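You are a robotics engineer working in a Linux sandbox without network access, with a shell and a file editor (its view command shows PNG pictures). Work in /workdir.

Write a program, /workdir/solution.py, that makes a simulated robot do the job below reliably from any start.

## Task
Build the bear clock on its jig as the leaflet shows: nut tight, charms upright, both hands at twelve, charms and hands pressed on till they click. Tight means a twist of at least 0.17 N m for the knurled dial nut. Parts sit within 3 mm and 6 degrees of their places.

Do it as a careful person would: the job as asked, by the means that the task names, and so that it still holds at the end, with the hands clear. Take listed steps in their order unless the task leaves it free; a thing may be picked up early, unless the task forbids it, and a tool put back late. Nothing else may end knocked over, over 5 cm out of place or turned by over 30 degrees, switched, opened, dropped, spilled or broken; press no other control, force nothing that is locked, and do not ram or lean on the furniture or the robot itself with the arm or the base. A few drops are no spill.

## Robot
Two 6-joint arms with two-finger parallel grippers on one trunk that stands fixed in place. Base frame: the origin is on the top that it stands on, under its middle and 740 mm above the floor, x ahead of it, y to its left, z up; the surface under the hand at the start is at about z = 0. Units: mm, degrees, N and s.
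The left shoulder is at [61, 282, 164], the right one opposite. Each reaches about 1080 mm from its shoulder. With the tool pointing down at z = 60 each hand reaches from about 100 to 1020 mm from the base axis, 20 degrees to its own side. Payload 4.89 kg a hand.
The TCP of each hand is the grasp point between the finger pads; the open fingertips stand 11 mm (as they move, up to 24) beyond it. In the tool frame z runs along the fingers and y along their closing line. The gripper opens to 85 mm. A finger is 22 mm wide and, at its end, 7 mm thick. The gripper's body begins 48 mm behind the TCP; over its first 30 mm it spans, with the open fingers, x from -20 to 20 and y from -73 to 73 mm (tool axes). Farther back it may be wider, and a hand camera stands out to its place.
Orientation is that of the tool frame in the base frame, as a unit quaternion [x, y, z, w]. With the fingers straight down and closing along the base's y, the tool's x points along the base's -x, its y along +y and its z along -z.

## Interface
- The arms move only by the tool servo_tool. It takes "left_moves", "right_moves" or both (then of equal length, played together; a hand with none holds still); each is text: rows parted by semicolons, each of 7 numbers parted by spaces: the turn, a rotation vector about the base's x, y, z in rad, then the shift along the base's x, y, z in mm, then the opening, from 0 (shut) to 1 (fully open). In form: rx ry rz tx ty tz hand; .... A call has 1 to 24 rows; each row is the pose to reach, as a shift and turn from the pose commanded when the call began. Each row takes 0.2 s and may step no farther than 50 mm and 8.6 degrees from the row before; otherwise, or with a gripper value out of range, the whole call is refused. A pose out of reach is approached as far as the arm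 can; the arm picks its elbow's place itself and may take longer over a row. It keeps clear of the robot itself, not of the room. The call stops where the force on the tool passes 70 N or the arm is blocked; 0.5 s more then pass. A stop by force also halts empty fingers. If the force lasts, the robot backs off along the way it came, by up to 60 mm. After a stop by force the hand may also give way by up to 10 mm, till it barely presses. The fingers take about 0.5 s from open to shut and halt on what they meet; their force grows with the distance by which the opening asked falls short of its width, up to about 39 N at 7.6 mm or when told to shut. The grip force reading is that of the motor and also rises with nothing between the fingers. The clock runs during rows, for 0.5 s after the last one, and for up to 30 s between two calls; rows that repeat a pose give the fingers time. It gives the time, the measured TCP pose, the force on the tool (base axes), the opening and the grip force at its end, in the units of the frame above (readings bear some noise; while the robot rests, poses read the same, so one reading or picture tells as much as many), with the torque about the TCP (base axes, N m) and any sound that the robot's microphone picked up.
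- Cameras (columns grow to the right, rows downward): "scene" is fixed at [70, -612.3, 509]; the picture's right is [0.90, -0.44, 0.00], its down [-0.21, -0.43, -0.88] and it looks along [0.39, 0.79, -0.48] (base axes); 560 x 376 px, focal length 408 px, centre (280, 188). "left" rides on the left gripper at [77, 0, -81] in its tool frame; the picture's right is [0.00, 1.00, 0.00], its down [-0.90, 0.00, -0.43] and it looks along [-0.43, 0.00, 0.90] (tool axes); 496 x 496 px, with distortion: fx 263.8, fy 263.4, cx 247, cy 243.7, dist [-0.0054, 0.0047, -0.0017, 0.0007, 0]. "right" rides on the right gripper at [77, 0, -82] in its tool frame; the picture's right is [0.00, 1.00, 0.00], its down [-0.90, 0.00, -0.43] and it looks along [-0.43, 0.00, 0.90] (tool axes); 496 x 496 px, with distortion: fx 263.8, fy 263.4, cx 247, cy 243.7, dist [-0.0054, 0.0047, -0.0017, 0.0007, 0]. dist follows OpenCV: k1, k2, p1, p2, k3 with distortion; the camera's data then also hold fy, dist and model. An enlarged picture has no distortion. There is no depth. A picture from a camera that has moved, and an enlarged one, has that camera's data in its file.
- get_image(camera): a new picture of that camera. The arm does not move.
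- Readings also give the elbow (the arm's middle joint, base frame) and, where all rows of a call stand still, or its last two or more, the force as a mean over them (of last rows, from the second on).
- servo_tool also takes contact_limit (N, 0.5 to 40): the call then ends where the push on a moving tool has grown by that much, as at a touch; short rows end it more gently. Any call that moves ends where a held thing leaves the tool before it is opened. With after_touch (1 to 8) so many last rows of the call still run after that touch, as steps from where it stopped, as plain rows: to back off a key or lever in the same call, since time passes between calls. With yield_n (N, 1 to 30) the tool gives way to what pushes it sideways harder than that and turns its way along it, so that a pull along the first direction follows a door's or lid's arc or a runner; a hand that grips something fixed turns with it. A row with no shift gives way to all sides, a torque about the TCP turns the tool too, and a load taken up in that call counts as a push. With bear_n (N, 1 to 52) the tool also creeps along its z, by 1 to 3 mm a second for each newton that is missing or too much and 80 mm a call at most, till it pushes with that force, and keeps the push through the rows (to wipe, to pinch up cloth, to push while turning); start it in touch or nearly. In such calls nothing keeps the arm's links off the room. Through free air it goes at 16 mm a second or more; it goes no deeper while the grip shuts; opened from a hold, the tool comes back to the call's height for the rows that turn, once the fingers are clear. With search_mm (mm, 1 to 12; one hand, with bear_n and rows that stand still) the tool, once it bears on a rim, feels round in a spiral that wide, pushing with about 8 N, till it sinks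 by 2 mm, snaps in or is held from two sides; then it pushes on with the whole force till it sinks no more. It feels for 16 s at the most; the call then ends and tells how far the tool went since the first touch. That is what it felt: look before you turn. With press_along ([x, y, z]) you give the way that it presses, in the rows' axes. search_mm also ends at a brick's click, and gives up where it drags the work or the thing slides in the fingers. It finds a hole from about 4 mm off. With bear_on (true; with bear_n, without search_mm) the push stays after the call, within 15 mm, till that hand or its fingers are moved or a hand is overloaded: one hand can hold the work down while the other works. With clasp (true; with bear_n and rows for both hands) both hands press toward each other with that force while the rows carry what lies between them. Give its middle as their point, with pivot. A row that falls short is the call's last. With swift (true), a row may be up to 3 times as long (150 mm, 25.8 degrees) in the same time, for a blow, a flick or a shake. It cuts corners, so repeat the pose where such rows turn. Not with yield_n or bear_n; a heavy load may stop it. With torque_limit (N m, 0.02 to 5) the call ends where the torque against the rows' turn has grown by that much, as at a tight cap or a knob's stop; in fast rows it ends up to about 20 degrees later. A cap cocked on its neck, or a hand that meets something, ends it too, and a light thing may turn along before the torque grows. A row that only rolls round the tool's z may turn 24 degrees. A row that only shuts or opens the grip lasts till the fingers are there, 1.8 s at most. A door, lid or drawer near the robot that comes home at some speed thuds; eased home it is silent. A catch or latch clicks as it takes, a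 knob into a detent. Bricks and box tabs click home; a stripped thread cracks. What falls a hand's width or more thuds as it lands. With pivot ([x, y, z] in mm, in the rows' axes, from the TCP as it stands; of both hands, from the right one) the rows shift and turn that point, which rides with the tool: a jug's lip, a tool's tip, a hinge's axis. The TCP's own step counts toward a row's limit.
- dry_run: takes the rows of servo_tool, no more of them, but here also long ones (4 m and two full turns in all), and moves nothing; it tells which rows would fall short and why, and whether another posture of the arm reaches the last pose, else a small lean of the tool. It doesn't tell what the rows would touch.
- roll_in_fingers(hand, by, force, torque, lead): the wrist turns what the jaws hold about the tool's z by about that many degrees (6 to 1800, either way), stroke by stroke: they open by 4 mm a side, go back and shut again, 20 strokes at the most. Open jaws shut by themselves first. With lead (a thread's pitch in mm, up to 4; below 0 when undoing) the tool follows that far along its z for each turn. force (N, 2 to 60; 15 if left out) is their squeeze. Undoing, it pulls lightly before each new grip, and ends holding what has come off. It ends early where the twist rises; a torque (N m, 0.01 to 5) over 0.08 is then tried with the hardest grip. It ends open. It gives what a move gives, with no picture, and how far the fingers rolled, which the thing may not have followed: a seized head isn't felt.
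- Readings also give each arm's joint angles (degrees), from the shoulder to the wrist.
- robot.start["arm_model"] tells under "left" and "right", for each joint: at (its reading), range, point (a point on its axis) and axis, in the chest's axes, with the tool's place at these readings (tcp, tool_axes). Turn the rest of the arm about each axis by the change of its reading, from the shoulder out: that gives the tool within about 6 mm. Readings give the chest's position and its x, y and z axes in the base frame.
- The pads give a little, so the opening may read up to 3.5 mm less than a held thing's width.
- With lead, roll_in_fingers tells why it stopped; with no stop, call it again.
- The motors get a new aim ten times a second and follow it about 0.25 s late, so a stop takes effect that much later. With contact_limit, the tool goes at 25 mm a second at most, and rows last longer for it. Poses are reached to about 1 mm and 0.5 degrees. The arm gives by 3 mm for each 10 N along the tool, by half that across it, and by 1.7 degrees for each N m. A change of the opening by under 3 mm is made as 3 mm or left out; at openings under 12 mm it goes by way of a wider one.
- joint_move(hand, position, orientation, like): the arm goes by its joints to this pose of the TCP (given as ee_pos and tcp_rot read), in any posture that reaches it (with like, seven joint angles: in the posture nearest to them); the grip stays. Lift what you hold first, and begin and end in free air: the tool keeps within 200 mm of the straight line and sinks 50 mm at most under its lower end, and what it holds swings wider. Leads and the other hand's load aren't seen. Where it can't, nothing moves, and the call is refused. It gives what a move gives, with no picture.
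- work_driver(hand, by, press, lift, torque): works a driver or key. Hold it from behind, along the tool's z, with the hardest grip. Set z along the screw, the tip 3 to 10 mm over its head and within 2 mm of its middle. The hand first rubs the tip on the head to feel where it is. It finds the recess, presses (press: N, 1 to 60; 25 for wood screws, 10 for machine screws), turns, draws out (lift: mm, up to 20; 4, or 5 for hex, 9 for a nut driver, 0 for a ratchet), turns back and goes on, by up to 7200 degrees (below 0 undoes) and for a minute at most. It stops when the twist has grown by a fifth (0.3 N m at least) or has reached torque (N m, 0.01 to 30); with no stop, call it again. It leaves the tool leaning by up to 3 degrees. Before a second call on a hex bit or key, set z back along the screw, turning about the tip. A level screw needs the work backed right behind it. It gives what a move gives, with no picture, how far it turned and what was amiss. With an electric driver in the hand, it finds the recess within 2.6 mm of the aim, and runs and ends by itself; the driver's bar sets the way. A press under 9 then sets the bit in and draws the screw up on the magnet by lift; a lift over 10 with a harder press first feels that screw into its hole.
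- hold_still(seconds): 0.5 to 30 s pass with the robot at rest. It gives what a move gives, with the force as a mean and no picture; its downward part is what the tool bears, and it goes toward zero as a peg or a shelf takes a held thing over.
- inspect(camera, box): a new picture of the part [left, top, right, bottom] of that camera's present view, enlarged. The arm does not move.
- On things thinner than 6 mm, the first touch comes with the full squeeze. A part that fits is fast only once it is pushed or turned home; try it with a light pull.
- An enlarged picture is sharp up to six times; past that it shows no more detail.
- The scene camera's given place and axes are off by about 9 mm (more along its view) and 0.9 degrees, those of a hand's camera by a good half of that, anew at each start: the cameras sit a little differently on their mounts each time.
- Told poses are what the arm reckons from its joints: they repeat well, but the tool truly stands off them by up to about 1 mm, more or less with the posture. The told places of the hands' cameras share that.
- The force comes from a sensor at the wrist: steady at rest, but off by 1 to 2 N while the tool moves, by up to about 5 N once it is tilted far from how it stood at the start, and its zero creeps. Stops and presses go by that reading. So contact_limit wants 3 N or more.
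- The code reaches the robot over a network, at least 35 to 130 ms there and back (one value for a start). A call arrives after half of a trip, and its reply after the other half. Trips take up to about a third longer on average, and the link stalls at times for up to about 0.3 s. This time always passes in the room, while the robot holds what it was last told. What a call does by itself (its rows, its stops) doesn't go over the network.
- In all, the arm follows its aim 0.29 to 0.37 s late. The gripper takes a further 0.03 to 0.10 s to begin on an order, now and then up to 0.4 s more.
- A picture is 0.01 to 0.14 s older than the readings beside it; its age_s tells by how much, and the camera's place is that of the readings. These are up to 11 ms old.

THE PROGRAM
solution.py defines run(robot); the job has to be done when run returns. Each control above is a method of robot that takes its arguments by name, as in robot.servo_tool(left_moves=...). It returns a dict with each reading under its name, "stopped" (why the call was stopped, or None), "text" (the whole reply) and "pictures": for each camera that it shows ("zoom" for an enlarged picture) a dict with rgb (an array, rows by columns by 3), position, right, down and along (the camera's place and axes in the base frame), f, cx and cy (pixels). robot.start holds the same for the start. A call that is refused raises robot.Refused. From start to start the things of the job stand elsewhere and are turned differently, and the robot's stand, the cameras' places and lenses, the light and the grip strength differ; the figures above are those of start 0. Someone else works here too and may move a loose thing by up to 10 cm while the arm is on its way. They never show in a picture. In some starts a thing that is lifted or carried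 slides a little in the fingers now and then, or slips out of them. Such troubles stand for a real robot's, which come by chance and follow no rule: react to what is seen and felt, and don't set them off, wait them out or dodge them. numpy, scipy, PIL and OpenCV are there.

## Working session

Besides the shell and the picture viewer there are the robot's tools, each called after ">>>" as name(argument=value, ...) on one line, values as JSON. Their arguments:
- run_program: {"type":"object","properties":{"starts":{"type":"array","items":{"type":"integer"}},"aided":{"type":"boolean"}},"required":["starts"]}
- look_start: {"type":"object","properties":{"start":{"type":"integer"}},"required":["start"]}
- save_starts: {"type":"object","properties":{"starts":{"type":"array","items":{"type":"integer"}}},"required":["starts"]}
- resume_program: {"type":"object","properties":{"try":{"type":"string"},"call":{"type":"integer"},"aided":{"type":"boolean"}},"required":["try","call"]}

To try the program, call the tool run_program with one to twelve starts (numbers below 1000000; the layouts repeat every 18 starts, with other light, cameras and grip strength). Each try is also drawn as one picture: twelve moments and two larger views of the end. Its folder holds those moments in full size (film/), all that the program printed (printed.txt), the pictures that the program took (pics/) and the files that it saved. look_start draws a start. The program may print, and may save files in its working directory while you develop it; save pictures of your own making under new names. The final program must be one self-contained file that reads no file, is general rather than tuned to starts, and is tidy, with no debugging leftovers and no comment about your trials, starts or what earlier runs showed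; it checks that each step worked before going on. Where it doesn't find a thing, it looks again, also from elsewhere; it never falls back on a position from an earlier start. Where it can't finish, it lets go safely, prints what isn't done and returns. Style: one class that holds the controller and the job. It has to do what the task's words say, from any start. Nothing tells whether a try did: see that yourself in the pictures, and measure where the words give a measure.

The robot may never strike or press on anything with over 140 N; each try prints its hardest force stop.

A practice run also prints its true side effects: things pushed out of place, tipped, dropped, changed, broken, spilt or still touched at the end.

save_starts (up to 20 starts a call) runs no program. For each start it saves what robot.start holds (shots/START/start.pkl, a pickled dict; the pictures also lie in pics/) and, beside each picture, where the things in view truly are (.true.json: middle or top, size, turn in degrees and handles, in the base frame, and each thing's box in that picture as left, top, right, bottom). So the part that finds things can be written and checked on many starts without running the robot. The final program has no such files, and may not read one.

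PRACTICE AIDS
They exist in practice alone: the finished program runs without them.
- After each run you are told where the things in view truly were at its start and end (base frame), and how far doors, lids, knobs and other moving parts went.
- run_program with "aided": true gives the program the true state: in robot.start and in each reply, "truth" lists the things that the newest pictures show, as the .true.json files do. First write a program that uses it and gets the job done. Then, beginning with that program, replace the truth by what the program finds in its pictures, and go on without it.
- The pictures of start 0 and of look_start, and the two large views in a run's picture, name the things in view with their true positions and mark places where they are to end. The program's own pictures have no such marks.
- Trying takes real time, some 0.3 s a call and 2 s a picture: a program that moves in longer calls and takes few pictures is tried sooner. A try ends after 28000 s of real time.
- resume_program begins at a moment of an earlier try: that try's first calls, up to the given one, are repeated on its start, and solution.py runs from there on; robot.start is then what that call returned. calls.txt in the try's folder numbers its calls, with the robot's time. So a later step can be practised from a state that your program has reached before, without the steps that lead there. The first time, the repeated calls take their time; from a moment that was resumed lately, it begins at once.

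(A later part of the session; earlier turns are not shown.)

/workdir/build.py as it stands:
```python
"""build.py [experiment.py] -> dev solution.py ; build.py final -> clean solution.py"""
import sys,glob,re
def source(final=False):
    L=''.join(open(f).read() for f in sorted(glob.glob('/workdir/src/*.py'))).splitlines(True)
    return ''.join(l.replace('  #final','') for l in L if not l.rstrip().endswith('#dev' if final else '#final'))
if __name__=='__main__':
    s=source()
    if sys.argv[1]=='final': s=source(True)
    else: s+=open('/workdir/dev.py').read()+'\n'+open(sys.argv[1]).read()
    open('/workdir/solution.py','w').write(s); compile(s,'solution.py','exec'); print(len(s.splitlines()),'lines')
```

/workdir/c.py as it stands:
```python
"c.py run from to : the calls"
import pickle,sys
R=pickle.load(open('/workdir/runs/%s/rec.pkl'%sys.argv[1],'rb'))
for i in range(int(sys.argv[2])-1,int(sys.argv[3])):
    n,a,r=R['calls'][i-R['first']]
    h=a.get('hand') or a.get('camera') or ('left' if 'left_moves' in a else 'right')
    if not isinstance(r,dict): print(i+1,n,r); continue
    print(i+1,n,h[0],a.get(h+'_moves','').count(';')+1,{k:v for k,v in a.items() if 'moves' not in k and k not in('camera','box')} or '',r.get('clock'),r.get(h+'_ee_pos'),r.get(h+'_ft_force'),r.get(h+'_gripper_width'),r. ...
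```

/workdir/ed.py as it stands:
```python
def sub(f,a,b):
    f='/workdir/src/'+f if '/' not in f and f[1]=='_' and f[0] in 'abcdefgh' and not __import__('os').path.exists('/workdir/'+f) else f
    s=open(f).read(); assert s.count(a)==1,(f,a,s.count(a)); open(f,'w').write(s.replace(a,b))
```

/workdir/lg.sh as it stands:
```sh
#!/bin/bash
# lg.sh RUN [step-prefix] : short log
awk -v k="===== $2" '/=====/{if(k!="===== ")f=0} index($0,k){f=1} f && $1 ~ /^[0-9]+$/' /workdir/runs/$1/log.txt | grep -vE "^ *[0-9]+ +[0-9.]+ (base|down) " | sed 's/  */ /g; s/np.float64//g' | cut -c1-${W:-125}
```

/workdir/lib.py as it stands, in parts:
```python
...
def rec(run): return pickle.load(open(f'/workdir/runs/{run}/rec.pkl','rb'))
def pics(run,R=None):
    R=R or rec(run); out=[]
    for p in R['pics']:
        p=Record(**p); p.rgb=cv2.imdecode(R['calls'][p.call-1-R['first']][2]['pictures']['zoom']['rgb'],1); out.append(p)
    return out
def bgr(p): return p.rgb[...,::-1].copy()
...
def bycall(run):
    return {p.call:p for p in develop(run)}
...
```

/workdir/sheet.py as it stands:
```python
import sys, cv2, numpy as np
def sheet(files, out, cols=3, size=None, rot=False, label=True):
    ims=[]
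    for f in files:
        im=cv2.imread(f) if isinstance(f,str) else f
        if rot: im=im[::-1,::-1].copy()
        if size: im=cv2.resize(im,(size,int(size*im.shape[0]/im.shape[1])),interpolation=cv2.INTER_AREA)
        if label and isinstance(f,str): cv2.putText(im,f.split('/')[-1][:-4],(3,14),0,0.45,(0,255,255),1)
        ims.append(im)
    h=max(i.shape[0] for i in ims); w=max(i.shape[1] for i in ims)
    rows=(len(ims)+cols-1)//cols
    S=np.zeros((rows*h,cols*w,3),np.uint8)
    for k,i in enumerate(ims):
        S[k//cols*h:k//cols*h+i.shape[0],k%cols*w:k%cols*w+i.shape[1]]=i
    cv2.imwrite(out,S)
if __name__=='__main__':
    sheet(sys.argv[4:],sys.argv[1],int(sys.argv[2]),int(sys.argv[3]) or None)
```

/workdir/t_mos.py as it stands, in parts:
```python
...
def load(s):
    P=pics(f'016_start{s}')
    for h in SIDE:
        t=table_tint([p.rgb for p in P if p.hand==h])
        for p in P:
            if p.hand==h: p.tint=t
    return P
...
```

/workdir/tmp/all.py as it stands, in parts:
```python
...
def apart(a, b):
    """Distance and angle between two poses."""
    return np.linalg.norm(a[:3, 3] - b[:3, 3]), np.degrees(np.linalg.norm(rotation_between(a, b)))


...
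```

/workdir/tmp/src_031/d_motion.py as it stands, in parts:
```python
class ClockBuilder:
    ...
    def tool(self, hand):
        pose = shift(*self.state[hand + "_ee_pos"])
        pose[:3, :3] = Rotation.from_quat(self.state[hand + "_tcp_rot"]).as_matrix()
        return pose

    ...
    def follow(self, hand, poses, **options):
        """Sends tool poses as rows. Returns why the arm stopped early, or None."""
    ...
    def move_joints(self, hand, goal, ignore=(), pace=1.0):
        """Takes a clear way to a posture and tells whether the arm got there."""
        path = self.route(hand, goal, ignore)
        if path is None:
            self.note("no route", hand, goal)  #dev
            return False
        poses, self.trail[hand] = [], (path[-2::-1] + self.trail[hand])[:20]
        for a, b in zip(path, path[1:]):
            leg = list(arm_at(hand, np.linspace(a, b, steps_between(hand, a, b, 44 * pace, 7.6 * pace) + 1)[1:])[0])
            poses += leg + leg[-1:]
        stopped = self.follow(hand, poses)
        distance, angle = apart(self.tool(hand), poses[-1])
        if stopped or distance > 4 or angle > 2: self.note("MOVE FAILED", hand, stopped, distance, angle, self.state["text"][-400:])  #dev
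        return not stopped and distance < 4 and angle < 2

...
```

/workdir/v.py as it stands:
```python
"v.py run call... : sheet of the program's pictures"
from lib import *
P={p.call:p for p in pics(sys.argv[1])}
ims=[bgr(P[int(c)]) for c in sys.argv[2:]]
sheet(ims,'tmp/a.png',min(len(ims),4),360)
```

```bash
cd /workdir && cat src/g_grasp.py
```

```text
    # ------------------------------------------------------------------------ picking up and putting down

    def gripper_gaps(self, tools, opening, bodies):
        """For each tool pose, how far the gripper stays from the bodies."""
        local = gripper_spheres(opening)
        centres = apply_each(tools, local[:, :3])
        near = [body for body in bodies if distance_to(body, tools[:, :3, 3]).min() < 190]
        return np.min([(distance_to(body, centres) - local[:, 3] - 4 * (local[:, 3] > 10)).min(1) for body in near], 0)

    def reachable(self, hand, tools, opening, bodies, margin=0.7, load=NO_LOAD):
        return self.clearance(hand, joints_for(hand, tools), bodies, opening, load).min() > margin

    def round_part(self, part):
        """The obstacles that count while a loose part is being taken."""
        others = [hint.place for group in self.hints.values() for hint in group]
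        return (self.obstacles(["clutter"] + ["movement"] * (part.kind == "movement"))
                + [column(shift(*place), 17, -10, 9) for place in others if 60 < np.linalg.norm(place - part.pose[:3, 3]) < 200])

    def round_seat(self, kind):
        """The obstacles that count while a part is being seated."""
        return self.obstacles(["clutter", "spindle", "movement"] + ["jig"] * (kind == "movement"))

    def can_seat(self, hand, kind, seated, width, margin):
        return (self.reachable(hand, [seated, shift(z=50) @ seated], width + 5, self.round_seat(kind), margin)
                and self.reachable(hand, shift(z=-15) @ seated, width, []))

    def crowd(self, part):
        """Points round a part at which all its pictures show some other thing."""
        steps = np.arange(-54, 55, 3.0)
        points = apply(part.pose, KINDS[part.kind].middle) + np.array(list(product(steps, steps, (-8, -3, 2, 7))))
        points = points[points[:, 2] > 1]
        for picture in part.pictures:
            own = cv2.dilate(silhouette(picture, KINDS[part.kind].layers, part.pose), np.ones((15, 15), np.uint8)) > 0
            if len(points):
                points = points[sample(membership(picture, "other") * ~own * (1 - picture.robot), project(picture, points)) > 0.6]
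        return points

    def grip_costs(self, part, tools, widths):
        """What it costs to take a part with the tool in each pose: for leaning, for neighbours and for earlier failures."""
        costs, crowd = np.degrees(np.arccos(np.clip(-tools[:, 2, 2], -1, 1))) / 25, self.crowd(part)
        for index, (tool, width) in enumerate(zip(tools, widths)):
            x, y, z = apply(inverse(tool), crowd).T
            costs[index] += min(40, ((np.abs(x) < 13) & (np.abs(y) < (width + PLAY) / 2 + 9) & (z < fingertip(width) + 1)).sum()) / 4
        for failed in self.failed_grips:
            costs += 3 * (np.linalg.norm(tools[:, :3, 3] - failed[:3, 3], axis=1) < 25) * (np.abs(tools[:, :3, 1] @ failed[:3, 1]) > 0.95)
        return costs

    def grip_choices(self, part, seat):
        """Clear ways to take a part, the best first: (hand, grip, whether it can go straight to its seat)."""
        grips = [grip for grip in KINDS[part.kind].grips if (part.pose @ grip.pose)[2, 2] < -0.3]
        yield from self.clear_grips(part, seat, grips)
        for roll in (14, 26):
            yield from self.clear_grips(part, seat, [askew(grip, side * roll) for grip in grips if grip.plain for side in (1, -1)])

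    def clear_grips(self, part, seat, grips):
        local = np.array([grip.approach for grip in grips])
        widths, pitches, plain, costs = np.array([(grip.width, grip.pitch, grip.plain, grip.cost) for grip in grips]).T
        tools, place = part.pose @ local, part.pose[:3, 3]
        bodies = self.round_part(part)
        usable, direct = np.ones(len(grips), bool), (plain > 0) & (np.abs(pitches) <= 10 * (part.kind in CLICKING))
        for width in np.unique(widths.round()):
            group = widths.round() == width
            usable[group] = np.minimum(*(self.gripper_gaps(tools[group], width + extra, bodies) for extra in (0, PLAY))) > 0.9
            group &= usable & direct
            if group.any():
                direct[group] = self.gripper_gaps(seat @ local[group], width + 5, self.round_seat(part.kind)) > 0.9
        costs[usable] += self.grip_costs(part, tools[usable], widths[usable])
        costs += np.maximum(pitches / 25, -pitches / 12)
        choices = []
        for hand in self.calibrated:
            at_part, at_seat = joints_for(hand, tools)[:, 5], joints_for(hand, seat @ local)[:, 5]
            fetching = costs + self.awkwardness(hand, place) + np.abs(at_part - self.joints(hand)[5]) / 300
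            seating = fetching + self.awkwardness(hand, seat[:3, 3]) + np.abs(at_seat - at_part) / 300 + np.abs(pitches) / 10
            choices += [(fetching[index] + 7.5, index, hand, False) for index in np.flatnonzero(usable & np.isfinite(fetching))]
            choices += [(seating[index] - part.relayed * 20, index, hand, True) for index in np.flatnonzero(usable & direct & np.isfinite(seating))]
        for cost, index, hand, straight in sorted(choices):
            tool, width = tools[index], widths[index]
            way = [tool, tool @ shift(z=-20), tool @ shift(z=-STANDOFF), shift(z=12) @ tool @ shift(z=-STANDOFF)]
            if self.reachable(hand, way, width + PLAY, bodies) and (not straight or self.can_seat(hand, part.kind, seat @ local[index], width, 0.7)):
                self.note("grip", hand, straight, "cost", cost, "dir", round(yaw_of(local[index] @ DOWN)), "pitch", pitches[index], "own", grips[index].cost)  #dev
                yield hand, grips[index], straight

    def approach(self, part, seat):
        """Goes to the stand-off of the best grip that an arm gets to. Returns that choice, or three times None."""
        balked = []
        for hand, grip, straight in self.grip_choices(part, seat):
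            standoff = part.pose @ grip.approach @ shift(z=-STANDOFF)
            if not any(hand == other and apart(standoff, pose)[1] < 25 for other, pose in balked):
                self.set_opening(hand, grip.width + PLAY)
                if self.travel(hand, standoff, ["movement"] * (part.kind == "movement")) and self.attainable(hand, [part.pose @ grip.approach]):
                    return hand, grip, straight
                balked.append((hand, standoff))
            if len(balked) > 6:
                break
        return None, None, None

    def holding(self, hand):
        return self.width(hand) > 6 and self.opening[hand] == 0

    def let_go(self, hand, play=7.0):
        self.set_opening(hand, self.width(hand) + play)
        self.load[hand] = NO_LOAD

    def lower_till_borne(self, hand):
        """Lowers what the hand holds till something bears it."""
        if self.holding(hand):
            now = self.tool(hand)
            self.slide(hand, shift(z=fingertip(0) - now[2, 3]) @ now, step=4, contact_limit=4)

    def close_on(self, hand, goal, width):
        """Feels forward to a pose and shuts the fingers. Tells whether they hold something of the width."""
        opening = self.opening[hand]
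        self.slide(hand, goal @ shift(z=-20))
        self.slide(hand, goal, step=4, rest=1, contact_limit=6)
        self.note("down", (self.tool(hand) - goal)[:3, 3], self.state["stopped"] is not None)  #dev
        if apart(self.tool(hand), goal)[0] < 2.5:
            self.set_opening(hand, 0)
            self.note("shut", self.width(hand), width)  #dev
            if abs(self.width(hand) - width) < 4:
                return True
            self.set_opening(hand, opening)
        self.failed_grips.append(goal)
        self.slide(hand, goal @ shift(z=-STANDOFF), step=15)
        return False

    def pick(self, hand, part, grip):
        """From the stand-off, checks that the part is still there and lifts it. Tells whether it is held.

        A part that is hidden or glares from here is taken once a second look has found it unmoved.
        """
        model = KINDS[part.kind]
        picture = self.photograph(hand, apply(part.pose, model.centre), model.length[1] + 45)
        pose, merit = fit_part([picture], part.kind, part.pose, (4, 4, 0.02, 0.02, 0.02, 3))
        self.note("standoff", merit, _show(pose), (pose - part.pose)[:3, 3])  #dev
        if merit < 0.4:
            pose = part.pose
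            self.unconfirmed.append(pose[:3, 3])
            if (np.linalg.norm(self.unconfirmed - pose[:3, 3], axis=1) < 3).sum() < 2:
                return False
        if not self.close_on(hand, pose @ grip.approach, grip.width):
            return False
        self.follow(hand, [shift(z=rise) @ pose @ grip.approach @ shift(z=-back) for rise, back in ((4, 0), (12, 0), (12, 18), (12, STANDOFF))])
        self.load[hand] = spheres_at(apply(inverse(grip.pose), model.hull[::len(model.hull) // 24]), 3)
        return self.holding(hand)

    def take(self, part, seat):
        """Picks a part up: returns the hand, the grip and whether it suits the seat. If that fails, looks again and returns three times None."""
        hand, grip, straight = self.approach(part, seat)
        if hand is None:
            self.note("NO GRIP", part.kind, _show(part.pose))  #dev
            self.nudge(part)
        elif self.pick(hand, part, grip):
            return hand, grip, straight
        self.recover(self.active, part.kind, part.pose[:3, 3])
        return None, None, None

    def ways_out(self, start, bodies):
        """The level directions in which a part can slide from a point, those that lead to most room first."""
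        ways = lifted(ring(1, 24), 0)
        tracks = start + np.arange(0, NUDGE + 1, 10)[:, None, None] * ways
        below, above = (np.min([distance_to(body, tracks + [0, 0, rise]) for body in bodies[1:] + PEDESTALS], 0) for rise in (0, 62))
        out = np.min([np.linalg.norm((tracks - shoulder)[..., :2], axis=2) for shoulder in SHOULDER.values()], 0)
        merit = np.minimum(below, 30) + np.minimum(above, 40) + np.minimum(out, 300)
        good = (below.min(0) > np.clip(below[0] - 2, 0, 16)) & (merit[-1] > merit[0] - 1)
        return ways[good][np.argsort(self.random.uniform(0, 8, 24)[good] - merit[-1, good])]

    def nudges(self, part):
        """Clear ways to push a part toward more room with the shut fingers: the hand and the tool's poses."""
        hull, middle = apply(part.pose, KINDS[part.kind].hull), apply(part.pose, KINDS[part.kind].middle) * [1, 1, 0]
        bodies, spheres, bottom, top = self.round_part(part), gripper_spheres(0), hull[:, 2].min(), hull[:, 2].max()
        tools = np.array([turn("z", bearing) @ turn("y", lean) @ turn("z", spin) @ DOWN @ shift(z=-fingertip(0))
                          for lean, bearing, spin in product(range(8, 70, 12), range(0, 360, 20), range(0, 360, 45))])
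        centres = apply_each(tools, spheres[:, :3])
        for way, height in product(self.ways_out(middle + [0, 0, bottom + 3], bodies), (bottom + 3, top - 7)):
            lift = height - centres[:, spheres[:, 3] == 0, 2].min(1)
            low = centres[..., 2] - spheres[:, 3] + lift[:, None] < top
            back = np.where(low, centres @ way + spheres[:, 3], -np.inf).max(1) - ((hull - middle) @ way).min() + 2
            starts = tools.copy()
            starts[:, :3, 3] += middle + np.outer(lift, [0, 0, 1]) - np.outer(back, way)
            strokes = np.stack([starts @ shift(z=-STANDOFF), starts, shift(*way * NUDGE) @ starts], 1)
            clear = np.min([self.gripper_gaps(strokes[:, index], 0, bodies) for index in range(3)], 0) > 0.9
            for stroke, hand in product(strokes[clear][np.argsort(back[clear])], self.calibrated):
                if self.reachable(hand, stroke, 0, bodies):
                    yield hand, stroke
                    break

    def nudge(self, part):
        """Pushes a part that no grip reaches out of its corner."""
        for _, (hand, (standoff, start, end)) in zip(range(6), self.nudges(part)):
            self.note("NUDGE", hand, _show(start @ DOWN), (end - start)[:3, 3])  #dev
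            self.set_opening(hand, 2)
            if self.travel(hand, standoff) and self.attainable(hand, [start, between(start, end, 0.5)]):
                if not self.slide(hand, start, step=4, rest=1, contact_limit=5):
                    self.slide(hand, end, step=4, contact_limit=6)
                self.slide(hand, self.tool(hand) @ shift(z=-STANDOFF), step=15)
                self.set_opening(hand, 25)
                return

    def measure_held(self, hand, kind, held):
        """How a part sits in the fingers, starting from how it is thought to; None if it cannot be told."""
        model = KINDS[kind]
        picture = self.photograph(hand, apply(self.tool(hand) @ held, model.centre), model.length[1] + 25)
        tool, pads = self.tool(hand), shift(z=fingertip(self.width(hand)) - 3)
        best = fit_part([picture], kind, tool @ held, (2, 2, 2, 0.03, 0.03, 5), tool)
        first = best[1]  #dev
        for x, z, pitch, yaw in product((0, -4, 4), (0, 4), (0, -15, 15), (0, -8, 8, -15, 15) if kind in POINTERS else [0]):
            if best[1] < 0.7 or (x, z, pitch) == (0, 0, 0):
                guess = tool @ shift(x, 0, z) @ pads @ turn("y", pitch) @ inverse(pads) @ held @ turn("z", yaw)
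                pose, merit = fit_part([picture], kind, guess, (3, 3, 3, 0.5, 5, 10), tool)
                slid = np.linalg.norm(apply(pose - tool @ held, model.middle))
                best = max(best, (pose, merit - 0.04 - 0.012 * slid), key=lambda found: found[1])
        self.note("held", first, best[1], apply(inverse(tool) @ best[0], model.middle) - apply(held, model.middle), np.degrees(rotation_between(held, inverse(tool) @ best[0])))  #dev
        return inverse(tool) @ best[0] if best[1] > 0.35 else None

    def free_spots(self, seat):
        """Places on the bare table from which a hand can take a part to the seat, the best first."""
        hand = min(self.calibrated, key=lambda hand: self.awkwardness(hand, seat[:3, 3]) - 1.4 * (hand != self.active))
        spots = np.array([(x, self.jig[1, 3] - SIDE[self.main] * y, 0) for x in range(180, 601, 20) for y in range(-60, 501, 20)], float)
        spots = spots[np.abs(np.linalg.norm(spots - SHOULDER[hand], axis=1) - 570) < 240]
        room = np.min([distance_to(body, spots + [0, 0, 5]) for body in self.obstacles(("table", "clutter")) + PEDESTALS], 0)
        for group in self.hints.values():
            for hint in group:
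                room = np.minimum(room, np.linalg.norm(spots - hint.place, axis=1) - 35)
        bare = np.zeros(len(spots))
        around = spots[:, None] + lifted(np.vstack([ring(12, 6), ring(26, 12), ring(40, 18)]), 0)
        for picture in self.bench:
            table = (np.hypot(picture.colours[..., 0], picture.colours[..., 1]) < 0.12) * (1 - picture.robot)
            bare = np.maximum(bare, sample(table.astype(np.float32), project(picture, around)).mean(1))
        merit = np.minimum(room, 70) + 300 * bare - np.linalg.norm(spots - seat[:3, 3], axis=1) / 20 + self.random.uniform(0, 10, len(spots))
        return spots[room > 20][np.argsort(-merit[room > 20])]

    def set_down(self, hand, kind, held, seat):
        """Puts the held part on a free spot, as nearly face up as the gripper allows."""
        model, opening, bodies = KINDS[kind], self.width(hand) + 7, self.obstacles(("clutter",))
        face, spheres, spots = held[:3, 2], gripper_spheres(opening), self.free_spots(seat)
        by_faces = int(abs(face[1]) > 0.7)
        wanted = np.degrees(np.arctan2(face[by_faces], -face[2]))
        spots = spots[np.linalg.norm(spots - SHOULDER[hand], axis=1) < 900][:40]
        for short, spot, yaw in product((0, 20, 40, 50, 60, 80, 100, 110, 120), spots, self.random.permutation(12) * 30):
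            tool = turn("z", yaw) @ turn("yx"[by_faces], wanted - np.sign(wanted) * min(short, abs(wanted))) @ DOWN
            if short == 0:
                tool = twist([0, 0, 0, *np.degrees(np.cross(tool[:3, :3] @ face, [0, 0, 1]))]) @ tool
            lowest = apply(tool @ held, model.hull)[:, 2].min()
            drop = max(0.0, lowest + 1 - (apply(tool, spheres[:, :3])[:, 2] - 1.2 * spheres[:, 3]).min())
            tool = shift(*(spot - apply(tool @ held, model.middle))[:2], drop - lowest) @ tool
            way = [shift(z=45) @ tool, tool, shift(z=8) @ tool @ shift(z=-STANDOFF)]
            if drop < 1.5 + min(short, 60) / 5 and self.reachable(hand, way, opening, bodies, 0.5) and self.travel(hand, way[0]):
                self.note("set down", spot, "short", short, "lean", wanted, "drop", drop)  #dev
                self.slide(hand, shift(z=6) @ tool)
                self.slide(hand, shift(z=-3 * (drop == 0)) @ tool, step=1.2, contact_limit=3.5)
                self.let_go(hand)
                self.slide(hand, way[2], step=15)
                self.hints[kind].append(Record(place=spot + [0, 0, 10], votes=RELAYED))
                self.nut_face = tool[:3, :3] @ face if kind == "nut" else self.nut_face
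                return
            if not self.holding(hand):
                return self.recover(hand, kind, self.tool(hand)[:3, 3])
        raise RuntimeError("there is no room to put the %s down" % kind)

    def recover(self, hand, kind, place):
        """After a part was missed or lost: looks afresh round the place where it was."""
        self.note("RECOVER", kind, place, self.state["stopped"])  #dev
        self.load[hand] = NO_LOAD
        if self.opening[hand] == 0:
            self.set_opening(hand, 25)
        self.forget(kind, place)
        self.gather_hints(self.look_round(hand, [*place[:2], 10], 360, 480, [25, 25]))
```

```bash
cd /workdir && export OMP_NUM_THREADS=1; python3 - <<'E'
from ed import sub
sub('/workdir/src/d_motion.py','''        stopped = self.follow(hand, poses)
        distance, angle = apart(self.tool(hand), poses[-1])
        if stopped or distance > 4 or angle > 2: self.note("MOVE FAILED", hand, stopped, distance, angle, self.state["text"][-400:])  #dev
''','''        start, stopped = self.tool(hand), self.follow(hand, poses)
        distance, angle = apart(self.tool(hand), poses[-1])
        if stopped or distance > 4 or angle > 2: self.note("MOVE FAILED", hand, stopped, distance, angle, self.state["text"][-400:])  #dev
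        if stopped and ("blocked" in stopped or "force" in stopped):
            passed = int(np.argmin([np.dot(apart(self.tool(hand), pose), (1, 6)) for pose in poses]))
            self.follow(hand, [start, *poses][passed::-1][:4])
''')
E
python3 - <<'E'
import pickle,glob,re,collections
C=collections.Counter()
for d in glob.glob('/workdir/runs/03[0-7]_start*'):
    try: R=pickle.load(open(d+'/rec.pkl','rb'))
    except Exception as e: continue
    for n,k,r in R['calls']:
        if isinstance(r,dict) and r.get('stopped'): C[re.sub(r'[\d.]+','#',r['stopped'])[:170]]+=1
for k,v in C.most_common(): print(v,k)
E
W=170 ./lg.sh 037_start73 dial | head -70; W=170 ./lg.sh 037_start75 dial | head -60
```

```text
285 stopped in row # (left hand): the force on the tool changed by as much as was asked; the commanded pose now lies on the row's line, as far along as the tool got
172 stopped in row # (right hand): the force on the tool changed by as much as was asked; the commanded pose now lies on the row's line, as far along as the tool got
23 the twist at the wrist rose to the torque asked for
16 stopped in row # (right hand): it sank and bears again, or is held from two sides; the commanded pose is now the measured one
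11 stopped in row # (right hand): the arm was blocked (upper arm on something outside); the commanded pose is now the measured one
6 stopped in row # (left hand): it sank and bears again, or is held from two sides; the commanded pose is now the measured one
5 stopped in row # (left hand): the held thing left the tool; the commanded pose is now the measured one
5 stopped in row # (right hand): the held thing left the tool; the commanded pose is now the measured one
2 stopped in row # (left hand): the force on the tool passed its limit at # N (the readings are from after the stop); the commanded pose is now the measured one
1 stopped in row # (left hand): the arm was blocked (upper arm on something outside); the commanded pose is now the measured one
 84 127.3 ===== dial
 93 146.6 spindle 0.59 (0.4 0.7 0.8 yaw 0.8 tilt 0.0)
 99 155.9 dial again 0.85 (266.8 531.8 70.1 yaw -85.1 tilt 0.2)
 99 155.9 dial grip left False 0 (79.5 90.6 0.5 yaw 48.8 tilt 25.0)
 104 163.5 dial standoff 0.99 (266.4 531.6 69.7 yaw -85.1 tilt 0.0)
 107 168.6 shut 53.6 54.0
 108 171.9 TEST DROP [363.6 460.5 144.5]
 116 184.4 dial again 0.09 (266.0 532.2 67.7 yaw -85.1 tilt 1.7)
 116 184.4 dial [(1.57), (1.47), (1.36)] (320.3 542.3 53.9 yaw -78.3 tilt 23.0)
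 116 184.4 block 0.75 (726.7 773.3 0.0 yaw 0.7 tilt 0.0)
 116 184.4 dial grip left True 0.3 (78.8 89.8 11.2 yaw 48.8 tilt 0.0)
 121 194.5 dial standoff 0.0 (320.3 542.3 53.9 yaw -78.3 tilt 23.0)
 127 202.4 dial again 0.05 (321.0 541.2 58.1 yaw -76.2 tilt 22.4)
 127 202.4 dial [(1.36), (1.54), (1.71)] (412.3 529.3 10.0 yaw -84.2 tilt 0.1)
 127 202.4 dial grip left True 0 (78.8 89.8 11.2 yaw 48.8 tilt 0.0)
 132 210.8 dial standoff 1.0 (412.3 529.3 9.6 yaw -84.1 tilt 0.1)
 135 216.0 shut 54.1 54.0
 151 250.8 dial again 0.14 (158.4 382.4 38.2 yaw -1.0 tilt 5.3)
 151 250.8 dial [0.0, 0.0, 0.0] (0.0 0.0 0.0 yaw 0.0 tilt 0.0)
 172 290.5 dial [0.0, 0.0, 0.0] (0.0 0.0 0.0 yaw 0.0 tilt 0.0)
 190 324.6 dial [0.0, 0.0, 0.0] (0.0 0.0 0.0 yaw 0.0 tilt 0.0)
 80 122.5 ===== dial
 88 139.5 spindle 0.68 (-0.2 0.4 0.7 yaw -1.1 tilt 0.0)
 94 147.2 dial again 0.99 (498.8 448.3 10.0 yaw 141.1 tilt 0.1)
 94 147.2 dial grip left True 0 (-78.8 89.8 11.2 yaw 131.2 tilt 0.0)
 99 154.1 dial standoff 1.0 (498.6 448.9 9.6 yaw 141.1 tilt 0.1)
 102 158.7 shut 54.0 54.0
 106 173.5 TEST DROP [293.3 111.5 363.2]
 108 176.7 MOVE FAILED left dropped 94.16 20.47 e: [0.3, 0.3, -0.9]
 116 186.9 dial again 0.1 (184.1 68.1 35.7 yaw 1.8 tilt 1.2)
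 116 186.9 dial [(1.4), (1.47), (1.39)] (408.6 56.3 53.7 yaw -127.9 tilt 21.4)
 116 186.9 dial grip left True 0 (78.8 89.8 11.2 yaw 48.8 tilt 0.0)
 121 195.5 dial standoff 0.99 (408.6 57.1 53.9 yaw -127.9 tilt 21.4)
 130 207.6 dial again 0.96 (408.6 56.1 54.3 yaw -127.9 tilt 21.5)
 130 207.6 dial grip left True 0 (78.8 89.8 11.2 yaw 48.8 tilt 0.0)
 135 213.0 dial standoff 0.97 (408.5 56.9 53.8 yaw -127.9 tilt 21.5)
 144 225.0 dial again 0.95 (408.6 56.4 54.1 yaw -127.9 tilt 21.4)
 144 225.0 dial grip left True 0 (78.8 89.8 11.2 yaw 48.8 tilt 0.0)
 149 230.4 dial standoff 0.97 (408.6 56.9 53.7 yaw -127.9 tilt 21.4)
 158 242.4 dial again 0.95 (408.7 56.2 54.2 yaw -127.8 tilt 21.5)
 158 242.4 dial grip left True 0 (78.8 89.8 11.2 yaw 48.8 tilt 0.0)
 163 248.0 dial standoff 0.98 (408.7 57.2 53.9 yaw -127.9 tilt 21.4)
 172 260.1 dial again 0.96 (408.4 56.3 54.3 yaw -127.8 tilt 21.5)
 172 260.1 dial grip left True 0 (78.8 89.8 11.2 yaw 48.8 tilt 0.0)
 177 265.5 dial standoff 0.97 (408.9 56.9 53.7 yaw -127.9 tilt 21.4)
 186 277.5 dial again 0.94 (408.5 56.2 54.2 yaw -127.8 tilt 21.5)
 186 277.5 dial grip left True 0 (78.8 89.8 11.2 yaw 48.8 tilt 0.0)
 191 282.9 dial standoff 0.97 (408.6 57.0 53.8 yaw -127.9 tilt 21.5)
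 200 294.9 dial again 0.95 (408.6 56.1 54.3 yaw -127.8 tilt 21.5)
 200 294.9 dial grip left True 0 (78.8 89.8 11.2 yaw 48.8 tilt 0.0)
 205 300.5 dial standoff 0.97 (408.6 57.1 53.9 yaw -127.9 tilt 21.4)
 214 312.5 dial again 0.96 (408.4 56.2 54.2 yaw -127.8 tilt 21.5)
 214 312.5 dial grip left True 0 (78.8 89.8 11.2 yaw 48.8 tilt 0.0)
 219 318.2 dial standoff 0.99 (408.5 57.0 53.8 yaw -127.9 tilt 21.4)
```

```bash
cd /workdir && export OMP_NUM_THREADS=1; python3 c.py 037_start75 116 131 | cut -c1-220; python3 c.py 037_start73 132 152 | cut -c1-260; python3 v.py 037_start75 112 115 120 125; cp tmp/a.png tmp/b.png; python3 - <<'E'
from lib import *
print([p.call for p in pics('037_start75')][20:34]); print([p.call for p in pics('037_start73')][20:44])
E
```

```text
116 inspect l 1  None None None None  
117 servo_tool l 2  190.7 [147.9, 101.0, 339.6] [-0.6, -0.3, -0.4] 80.4  
118 servo_tool l 14  194.2 [440.4, -69.2, 65.2] [0.0, 0.0, 1.0] 80.4  
119 dry_run l 1  None None None None  
120 hold_still r 1 {'seconds': 0.5} 195.5 [-74.1, -254.2, 637.6] [0.6, 0.4, -0.5] 61.9  
121 inspect l 1  None None None None  
122 servo_tool l 1  196.7 [433.5, -63.5, 47.7] [0.0, 0.2, 0.8] 80.4  
123 servo_tool l 7 {'contact_limit': 6} 198.9 [431.0, -58.9, 32.1] [-0.4, -0.2, 2.8] 80.4  stopped in row 7 (left hand): the force on the tool changed by as much as was asked; the c
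124 servo_tool l 3  200.2 [440.0, -68.2, 65.3] [-0.1, -0.3, -0.1] 80.4  
125 servo_tool l 9  202.8 [564.5, 1.8, 320.1] [0.7, 0.0, 0.3] 80.4  
126 hold_still r 1 {'seconds': 0.5} 203.9 [-74.1, -254.2, 637.6] [0.4, 0.2, -0.5] 61.9  
127 inspect l 1  None None None None  
128 servo_tool l 8  206.4 [367.2, 74.2, 363.7] [-0.7, 0.2, -0.2] 80.4  
129 hold_still r 1 {'seconds': 0.5} 207.6 [-74.1, -254.2, 637.6] [0.3, 0.6, -0.6] 61.9  
130 inspect l 1  None None None None  
131 servo_tool l 2  209.0 [367.4, 74.1, 363.7] [-0.3, -0.2, -0.2] 80.4  
132 inspect l 1  None None None None  
133 servo_tool l 1  211.9 [509.4, 459.8, 40.3] [0.3, 0.1, 0.8] 80.4  
134 servo_tool l 7 {'contact_limit': 6} 214.0 [510.1, 460.5, 20.5] [-0.3, 0.0, 0.5] 80.4  
135 servo_tool l 2  216.0 [510.1, 460.4, 20.6] [0.7, -0.3, 1.5] 54.1  
136 servo_tool l 22  221.1 [334.5, 585.2, 244.4] [1.6, -0.6, -1.9] 53.6  
137 servo_tool l 6  223.0 [333.0, 585.1, 334.5] [-0.3, -0.2, -2.2] 53.6  
138 servo_tool l 16  226.9 [211.1, 340.3, 337.3] [1.7, -0.3, -1.5] 53.6  
139 servo_tool l 6  229.0 [214.6, 337.8, 273.7] [-1.3, 1.7, 4.4] 53.6  
140 servo_tool l 16  230.4 [249.6, 305.4, 286.7] [-0.6, -0.6, 3.1] 53.6  stopped in row 5 (left hand): the force on the tool passed its limit at 70 N (the readings
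141 servo_tool l 22 {'contact_limit': 4} 231.5 [249.8, 305.2, 286.9] [0.2, -0.6, -1.6] 53.6  stopped in row 2 (left hand): the force on the tool changed by as much as was asked; the c
142 servo_tool l 2  232.8 [249.8, 305.3, 287.0] [0.2, -0.2, 0.3] 70.0  
143 servo_tool l 5  234.5 [251.7, 306.3, 336.8] [-0.1, 0.2, -0.2] 70.0  
144 servo_tool l 13  237.8 [-74.2, 254.6, 636.9] [0.7, 0.0, 0.1] 70.0  
145 servo_tool r 22  243.3 [152.6, 348.9, 375.3] [-0.5, 0.1, -0.1] 62.1  
146 servo_tool r 2  244.4 [149.1, 337.3, 341.5] [-0.5, 0.3, -0.1] 62.1  
147 hold_still r 1 {'seconds': 0.5} 245.5 [149.0, 337.4, 341.4] [-0.4, 0.1, 0.0] 62.1  
148 inspect r 1  None None None None  
149 servo_tool r 17  249.8 [362.6, 312.4, 259.0] [-0.6, 0.0, 0.7] 62.1  
150 hold_still r 1 {'seconds': 0.5} 250.8 [362.6, 312.4, 259.0] [-0.5, -0.3, 0.5] 62.1  
151 inspect r 1  None None None None  
152 servo_tool r 22  262.6 [-7.1, -177.0, 692.5] [-0.8, -0.2, -0.1] 62.1  
[72, 73, 79, 80, 85, 88, 91, 94, 99, 113, 116, 121, 127, 130]
[72, 73, 83, 84, 90, 93, 96, 99, 104, 113, 116, 121, 124, 127, 132, 148, 151, 156, 160, 163, 166, 169, 172, 175]Traceback (most recent call last):
  File "/workdir/v.py", line 4, in <module>
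    ims=[bgr(P[int(c)]) for c in sys.argv[2:]]
             ~^^^^^^^^
KeyError: 112
```

```bash
cd /workdir && export OMP_NUM_THREADS=1; python3 - <<'E'
from lib import *
A=bycall('037_start75'); B=bycall('037_start73')
ims=[bgr(A[c]) for c in (113,116,121)]+[bgr(B[c]) for c in (116,132,148,151,156)]
sheet(ims,'tmp/a.png',4,380)
E
ls runs/037_start73/film | head -30
```

```text
00_0s.png
01_20s.png
02_41s.png
03_71s.png
04_89s.png
05_110s.png
06_134s.png
07_158s.png
08_191s.png
09_243s.png
10_302s.png
11_341s.png
```

View /workdir/tmp/a.png

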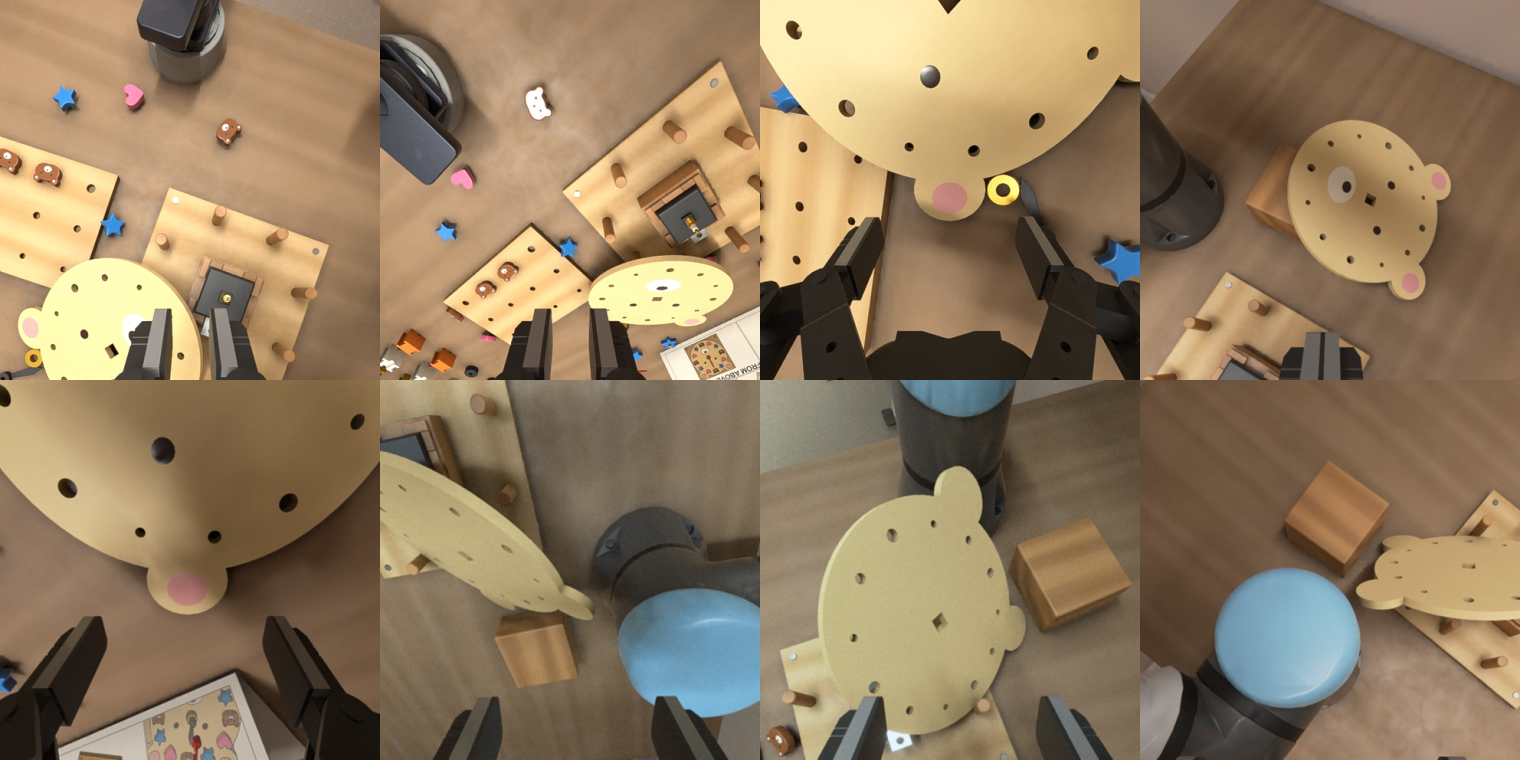

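```bash
cd /workdir && export OMP_NUM_THREADS=1; sed -n 136,142p runs/037_start73/calls.txt | cut -c1-150; cat job.sh e_job.py; python3 - <<'E'
from lib import *
R=rec('037_start73')
a=[R['calls'][i][1] for i in (138,139)]
print(R['calls'][137][2]['left_ee_pos'],R['calls'][137][2]['left_joint angles'])
rows=a[1]['left_moves'].split(';')
open('solution.py','w').write('''
def run(robot):
    def pics():
        robot.hold_still(seconds=0.5)
        robot.get_image(camera='left'); robot.inspect(camera='scene',box=[100,20,300,220])
    pics()
    r=robot.servo_tool(**%r); print(r['left_ee_pos'],r['left_ft_force'])
    pics()
    r=robot.servo_tool(left_moves=%r,contact_limit=10); print(r['left_ee_pos'],r['left_ft_force'],r['stopped'])
    pics()
'''%(a[0],';'.join(rows[:6])))
print(rows[:6])
E
```

```text
136 221.1 s servo_tool
137 223.0 s servo_tool
138 226.9 s servo_tool
139 229.0 s servo_tool
140 230.4 s servo_tool
141 231.5 s servo_tool
142 232.8 s servo_tool
#!/bin/bash
# job.sh [until [run]] : dev build of the job (first <until> steps); resumes find their state by the clock
cd /workdir; cp e_job.py tmp/e.py
echo "UNTIL=${1:-0}; RESUME='$2'" >> tmp/e.py
[ -n "$DROP" ] && echo "DROP=$DROP" >> tmp/e.py
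python3 build.py tmp/e.py
def experiment(r):
    import glob
    now=r.start
    if now['clock']>0:
        for f in sorted(glob.glob('/workdir/runs/*/log.txt'),reverse=True):
            hit=[l.split() for l in open(f) if '=====' in l and abs(float(l.split()[1])-now['clock'])<0.3]
            d=_os.path.dirname(f)
            if hit and (not RESUME or RESUME in d):
                st=_pk.load(open('%s/state_%s.pkl'%(d,hit[0][0]),'rb'))
                if np.abs(st.pop('where')-now[st['active']+'_ee_pos']).max()>1: continue
                r.start=dict(now,pictures=_pk.load(open(d+'/rec.pkl','rb'))['start']['pictures']); b=ClockBuilder(r)
                vars(b).update(st); b.bench=_pk.load(open(d+'/bench.pkl','rb')); r.n=r.first=int(hit[0][0]); print('from',d,hit[0]); break
        else:
            d='/workdir/runs/'+RESUME; hit=[l.split() for l in open(d+'/log.txt') if '=====' in l and float(l.split()[1])<now['clock']][-1]
            st=_pk.load(open('%s/state_%s.pkl'%(d,hit[0]),'rb')); st.pop('where')
            r.start=dict(now,pictures=_pk.load(open(d+'/rec.pkl','rb'))['start']['pictures']); b=ClockBuilder(r)
            vars(b).update(st); b.bench=_pk.load(open(d+'/bench.pkl','rb')); b.opening={h:min(85.,now[h+'_gripper_width']) for h in SIDE}; print('mid-step from',d,hit)
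            b.active=min(SIDE,key=lambda h:-np.abs(b.joints(h)-PARKED).max()); b.hints[' '.join(hit[3:]).split(' at')[0]]=[Record(place=b.jig[:3,3]+[0,0,85],votes=1)]
        b.at_rest=False; b.room['mast']=MAST
        if FLIP: b.nut_face=np.array([0,0,-1.])
        b.overviews={h:[np.full((64,64,3),np.exp([4.8+b.tint[h][0],4.8,4.8-b.tint[h][1]])-4,np.float32).repeat(40,0).repeat(40,1)] if h in b.tint else b.overviews[h] for h in SIDE}
    else: b=ClockBuilder(r); b.tag='survey'
    if UNTIL:
        every=list(b.steps()); b.steps=lambda: every[:UNTIL]
    if DROP: hook(b)
    b.build()
    print('done',len(b.done),'clock',b.state['clock'])
def hook(b):
    "practice only: lets go of a carried part at a random moment, to exercise the recovery"
    import random,collections
    rnd=random.Random(int(np.asarray(b.robot.start['pictures']['left']['rgb'],int).sum())); orig=b.follow; n=collections.Counter()
    def follow(hand,poses,**o):
        kind=b.tag.split(' at')[0]
        chance=b.holding(hand) and len(poses)>5 and not o and not n[b.tag]; n['c'+kind]+=chance
        if chance and rnd.random()<DROP.get(kind,DROP.get('*',0))*(n['cdial']**2 if kind=='dial' else 1):
            n[b.tag]+=1; orig(hand,poses[:rnd.randrange(len(poses)//2 if n['cdial']==1 and kind=='dial' else 2,len(poses))]); b.note('TEST DROP',b.tool(hand)[:3,3])
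            b.opening[hand]=min(85,b.width(hand)+14); orig(hand,[b.tool(hand)]*3); b.opening[hand]=0; orig(hand,[b.tool(hand)]*3)
            return 'dropped'
        return orig(hand,poses,**o)
    b.follow=follow
DROP=None; RESUME=None; UNTIL=0; FLIP=0
[211.1, 340.3, 337.3] [-24.2, -55.2, 0.0, 119.2, 64.5, 89.9, -64.2]
['0.00257 0.00119 0.00407 18.73850 -16.92006 -5.40913 0.00000', '0.00257 0.00119 0.00407 28.99563 -25.64001 -4.93778 0.00000', '0.00257 0.00119 0.00407 39.31055 -34.40908 -5.41734 0.00000', '0.00257 0.00119 0.00407 49.63185 -43.18358 -6.85604 0.00000', '0.00257 0.00119 0.00407 59.90757 -51.91934 -9.25731 0.00000', '0.00257 0.00119 0.00407 70.08540 -60.57187 -12.61971 0.00000']
```

>>> resume_program(try="037_start73", call=138)

```text
start 73: the program ran to its end; ended at 234 s after 11 calls; force stops 0; side effects: clock dial is still touched; picture: runs/038_start73/film.png
truly, at the start (base frame, mm): clock movement middle [576.0, -38.0, 27.0], turned -69.0 degrees; bear dial middle [269.0, 533.0, 65.0], turned -85.0 degrees; knurled dial nut middle [460.0, 188.0, 5.0], turned 64.0 degrees; pegged bear middle [298.0, 128.0, 9.0], turned -156.0 degrees; pegged bear middle [230.0, 13.0, 16.0], turned -85.0 degrees; pegged bear middle [230.0, -43.0, 16.0], turned -97.0 degrees; pegged bear middle [230.0, -99.0, 16.0], turned -84.0 degrees; pegged heart middle [552.0, 273.0, 9.0], turned -31.0 degrees; pegged heart middle [159.0, -27.0, 9.0], turned -61.0 degrees; pegged heart middle [118.0, 27.0, 9.0], turned 173.0 degrees; pegged star middle [292.0, -186.0, 9.0], turned 87.0 degrees; pegged star middle [340.0, -213.0, 9.0], turned 97.0 degrees; pegged star middle [488.0, 270.0, 9.0], turned -9.0 degrees; pegged star middle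 [427.0, 135.0, 9.0], turned -115.0 degrees; hour hand middle [476.0, 27.0, 5.0], turned 43.0 degrees; minute hand middle [497.0, -157.0, 6.0], turned 127.0 degrees
truly, at the end (base frame, mm): clock movement middle [317.0, 259.0, 73.0], turned -90.0 degrees; bear dial middle [250.0, 297.0, 159.0], turned -157.0 degrees; knurled dial nut middle [460.0, 188.0, 5.0], turned 64.0 degrees; pegged bear middle [298.0, 128.0, 9.0], turned -156.0 degrees; pegged bear middle [230.0, 13.0, 16.0], turned -85.0 degrees; pegged bear middle [230.0, -43.0, 16.0], turned -97.0 degrees; pegged bear middle [230.0, -99.0, 16.0], turned -84.0 degrees; pegged heart middle [552.0, 273.0, 9.0], turned -31.0 degrees; pegged heart middle [75.0, 112.0, 9.0], turned 131.0 degrees; pegged heart middle [159.0, -27.0, 9.0], turned -61.0 degrees; pegged heart middle [118.0, 27.0, 9.0], turned 173.0 degrees; pegged star middle [292.0, -186.0, 9.0], turned 87.0 degrees; pegged star middle [340.0, -213.0, 9.0], turned 97.0 degrees; pegged star middle [488.0, 270.0, 9.0], turned -9.0 degrees; pegged star middle [427.0, 135.0, 9.0], turned -115.0 degrees; hour hand middle [476.0, 27.0, 5.0], turned 43.0 degrees
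[214.2, 337.5, 273.5] [-0.5, 1.4, 4.8]
[216.3, 336.2, 274.6] [-1.0, 0.8, 4.0] stopped in row 1 (left hand): the force on the tool changed by as much as was asked; the commanded pose now lies on the row's line, as far along as the tool got
```

```bash
cd /workdir && ls runs/038_start73/pics/ | grep png | tail -8; python3 - <<'E'
import cv2,glob
from sheet import sheet
f=sorted(glob.glob('runs/038_start73/pics/*.png'))[-6:]
sheet([cv2.imread(x) for x in f[0::2]+f[1::2]],'tmp/a.png',3,480)
E
```

```text
169_left.png
170_zoom.png
173_left.png
174_zoom.png
177_left.png
178_zoom.png
```

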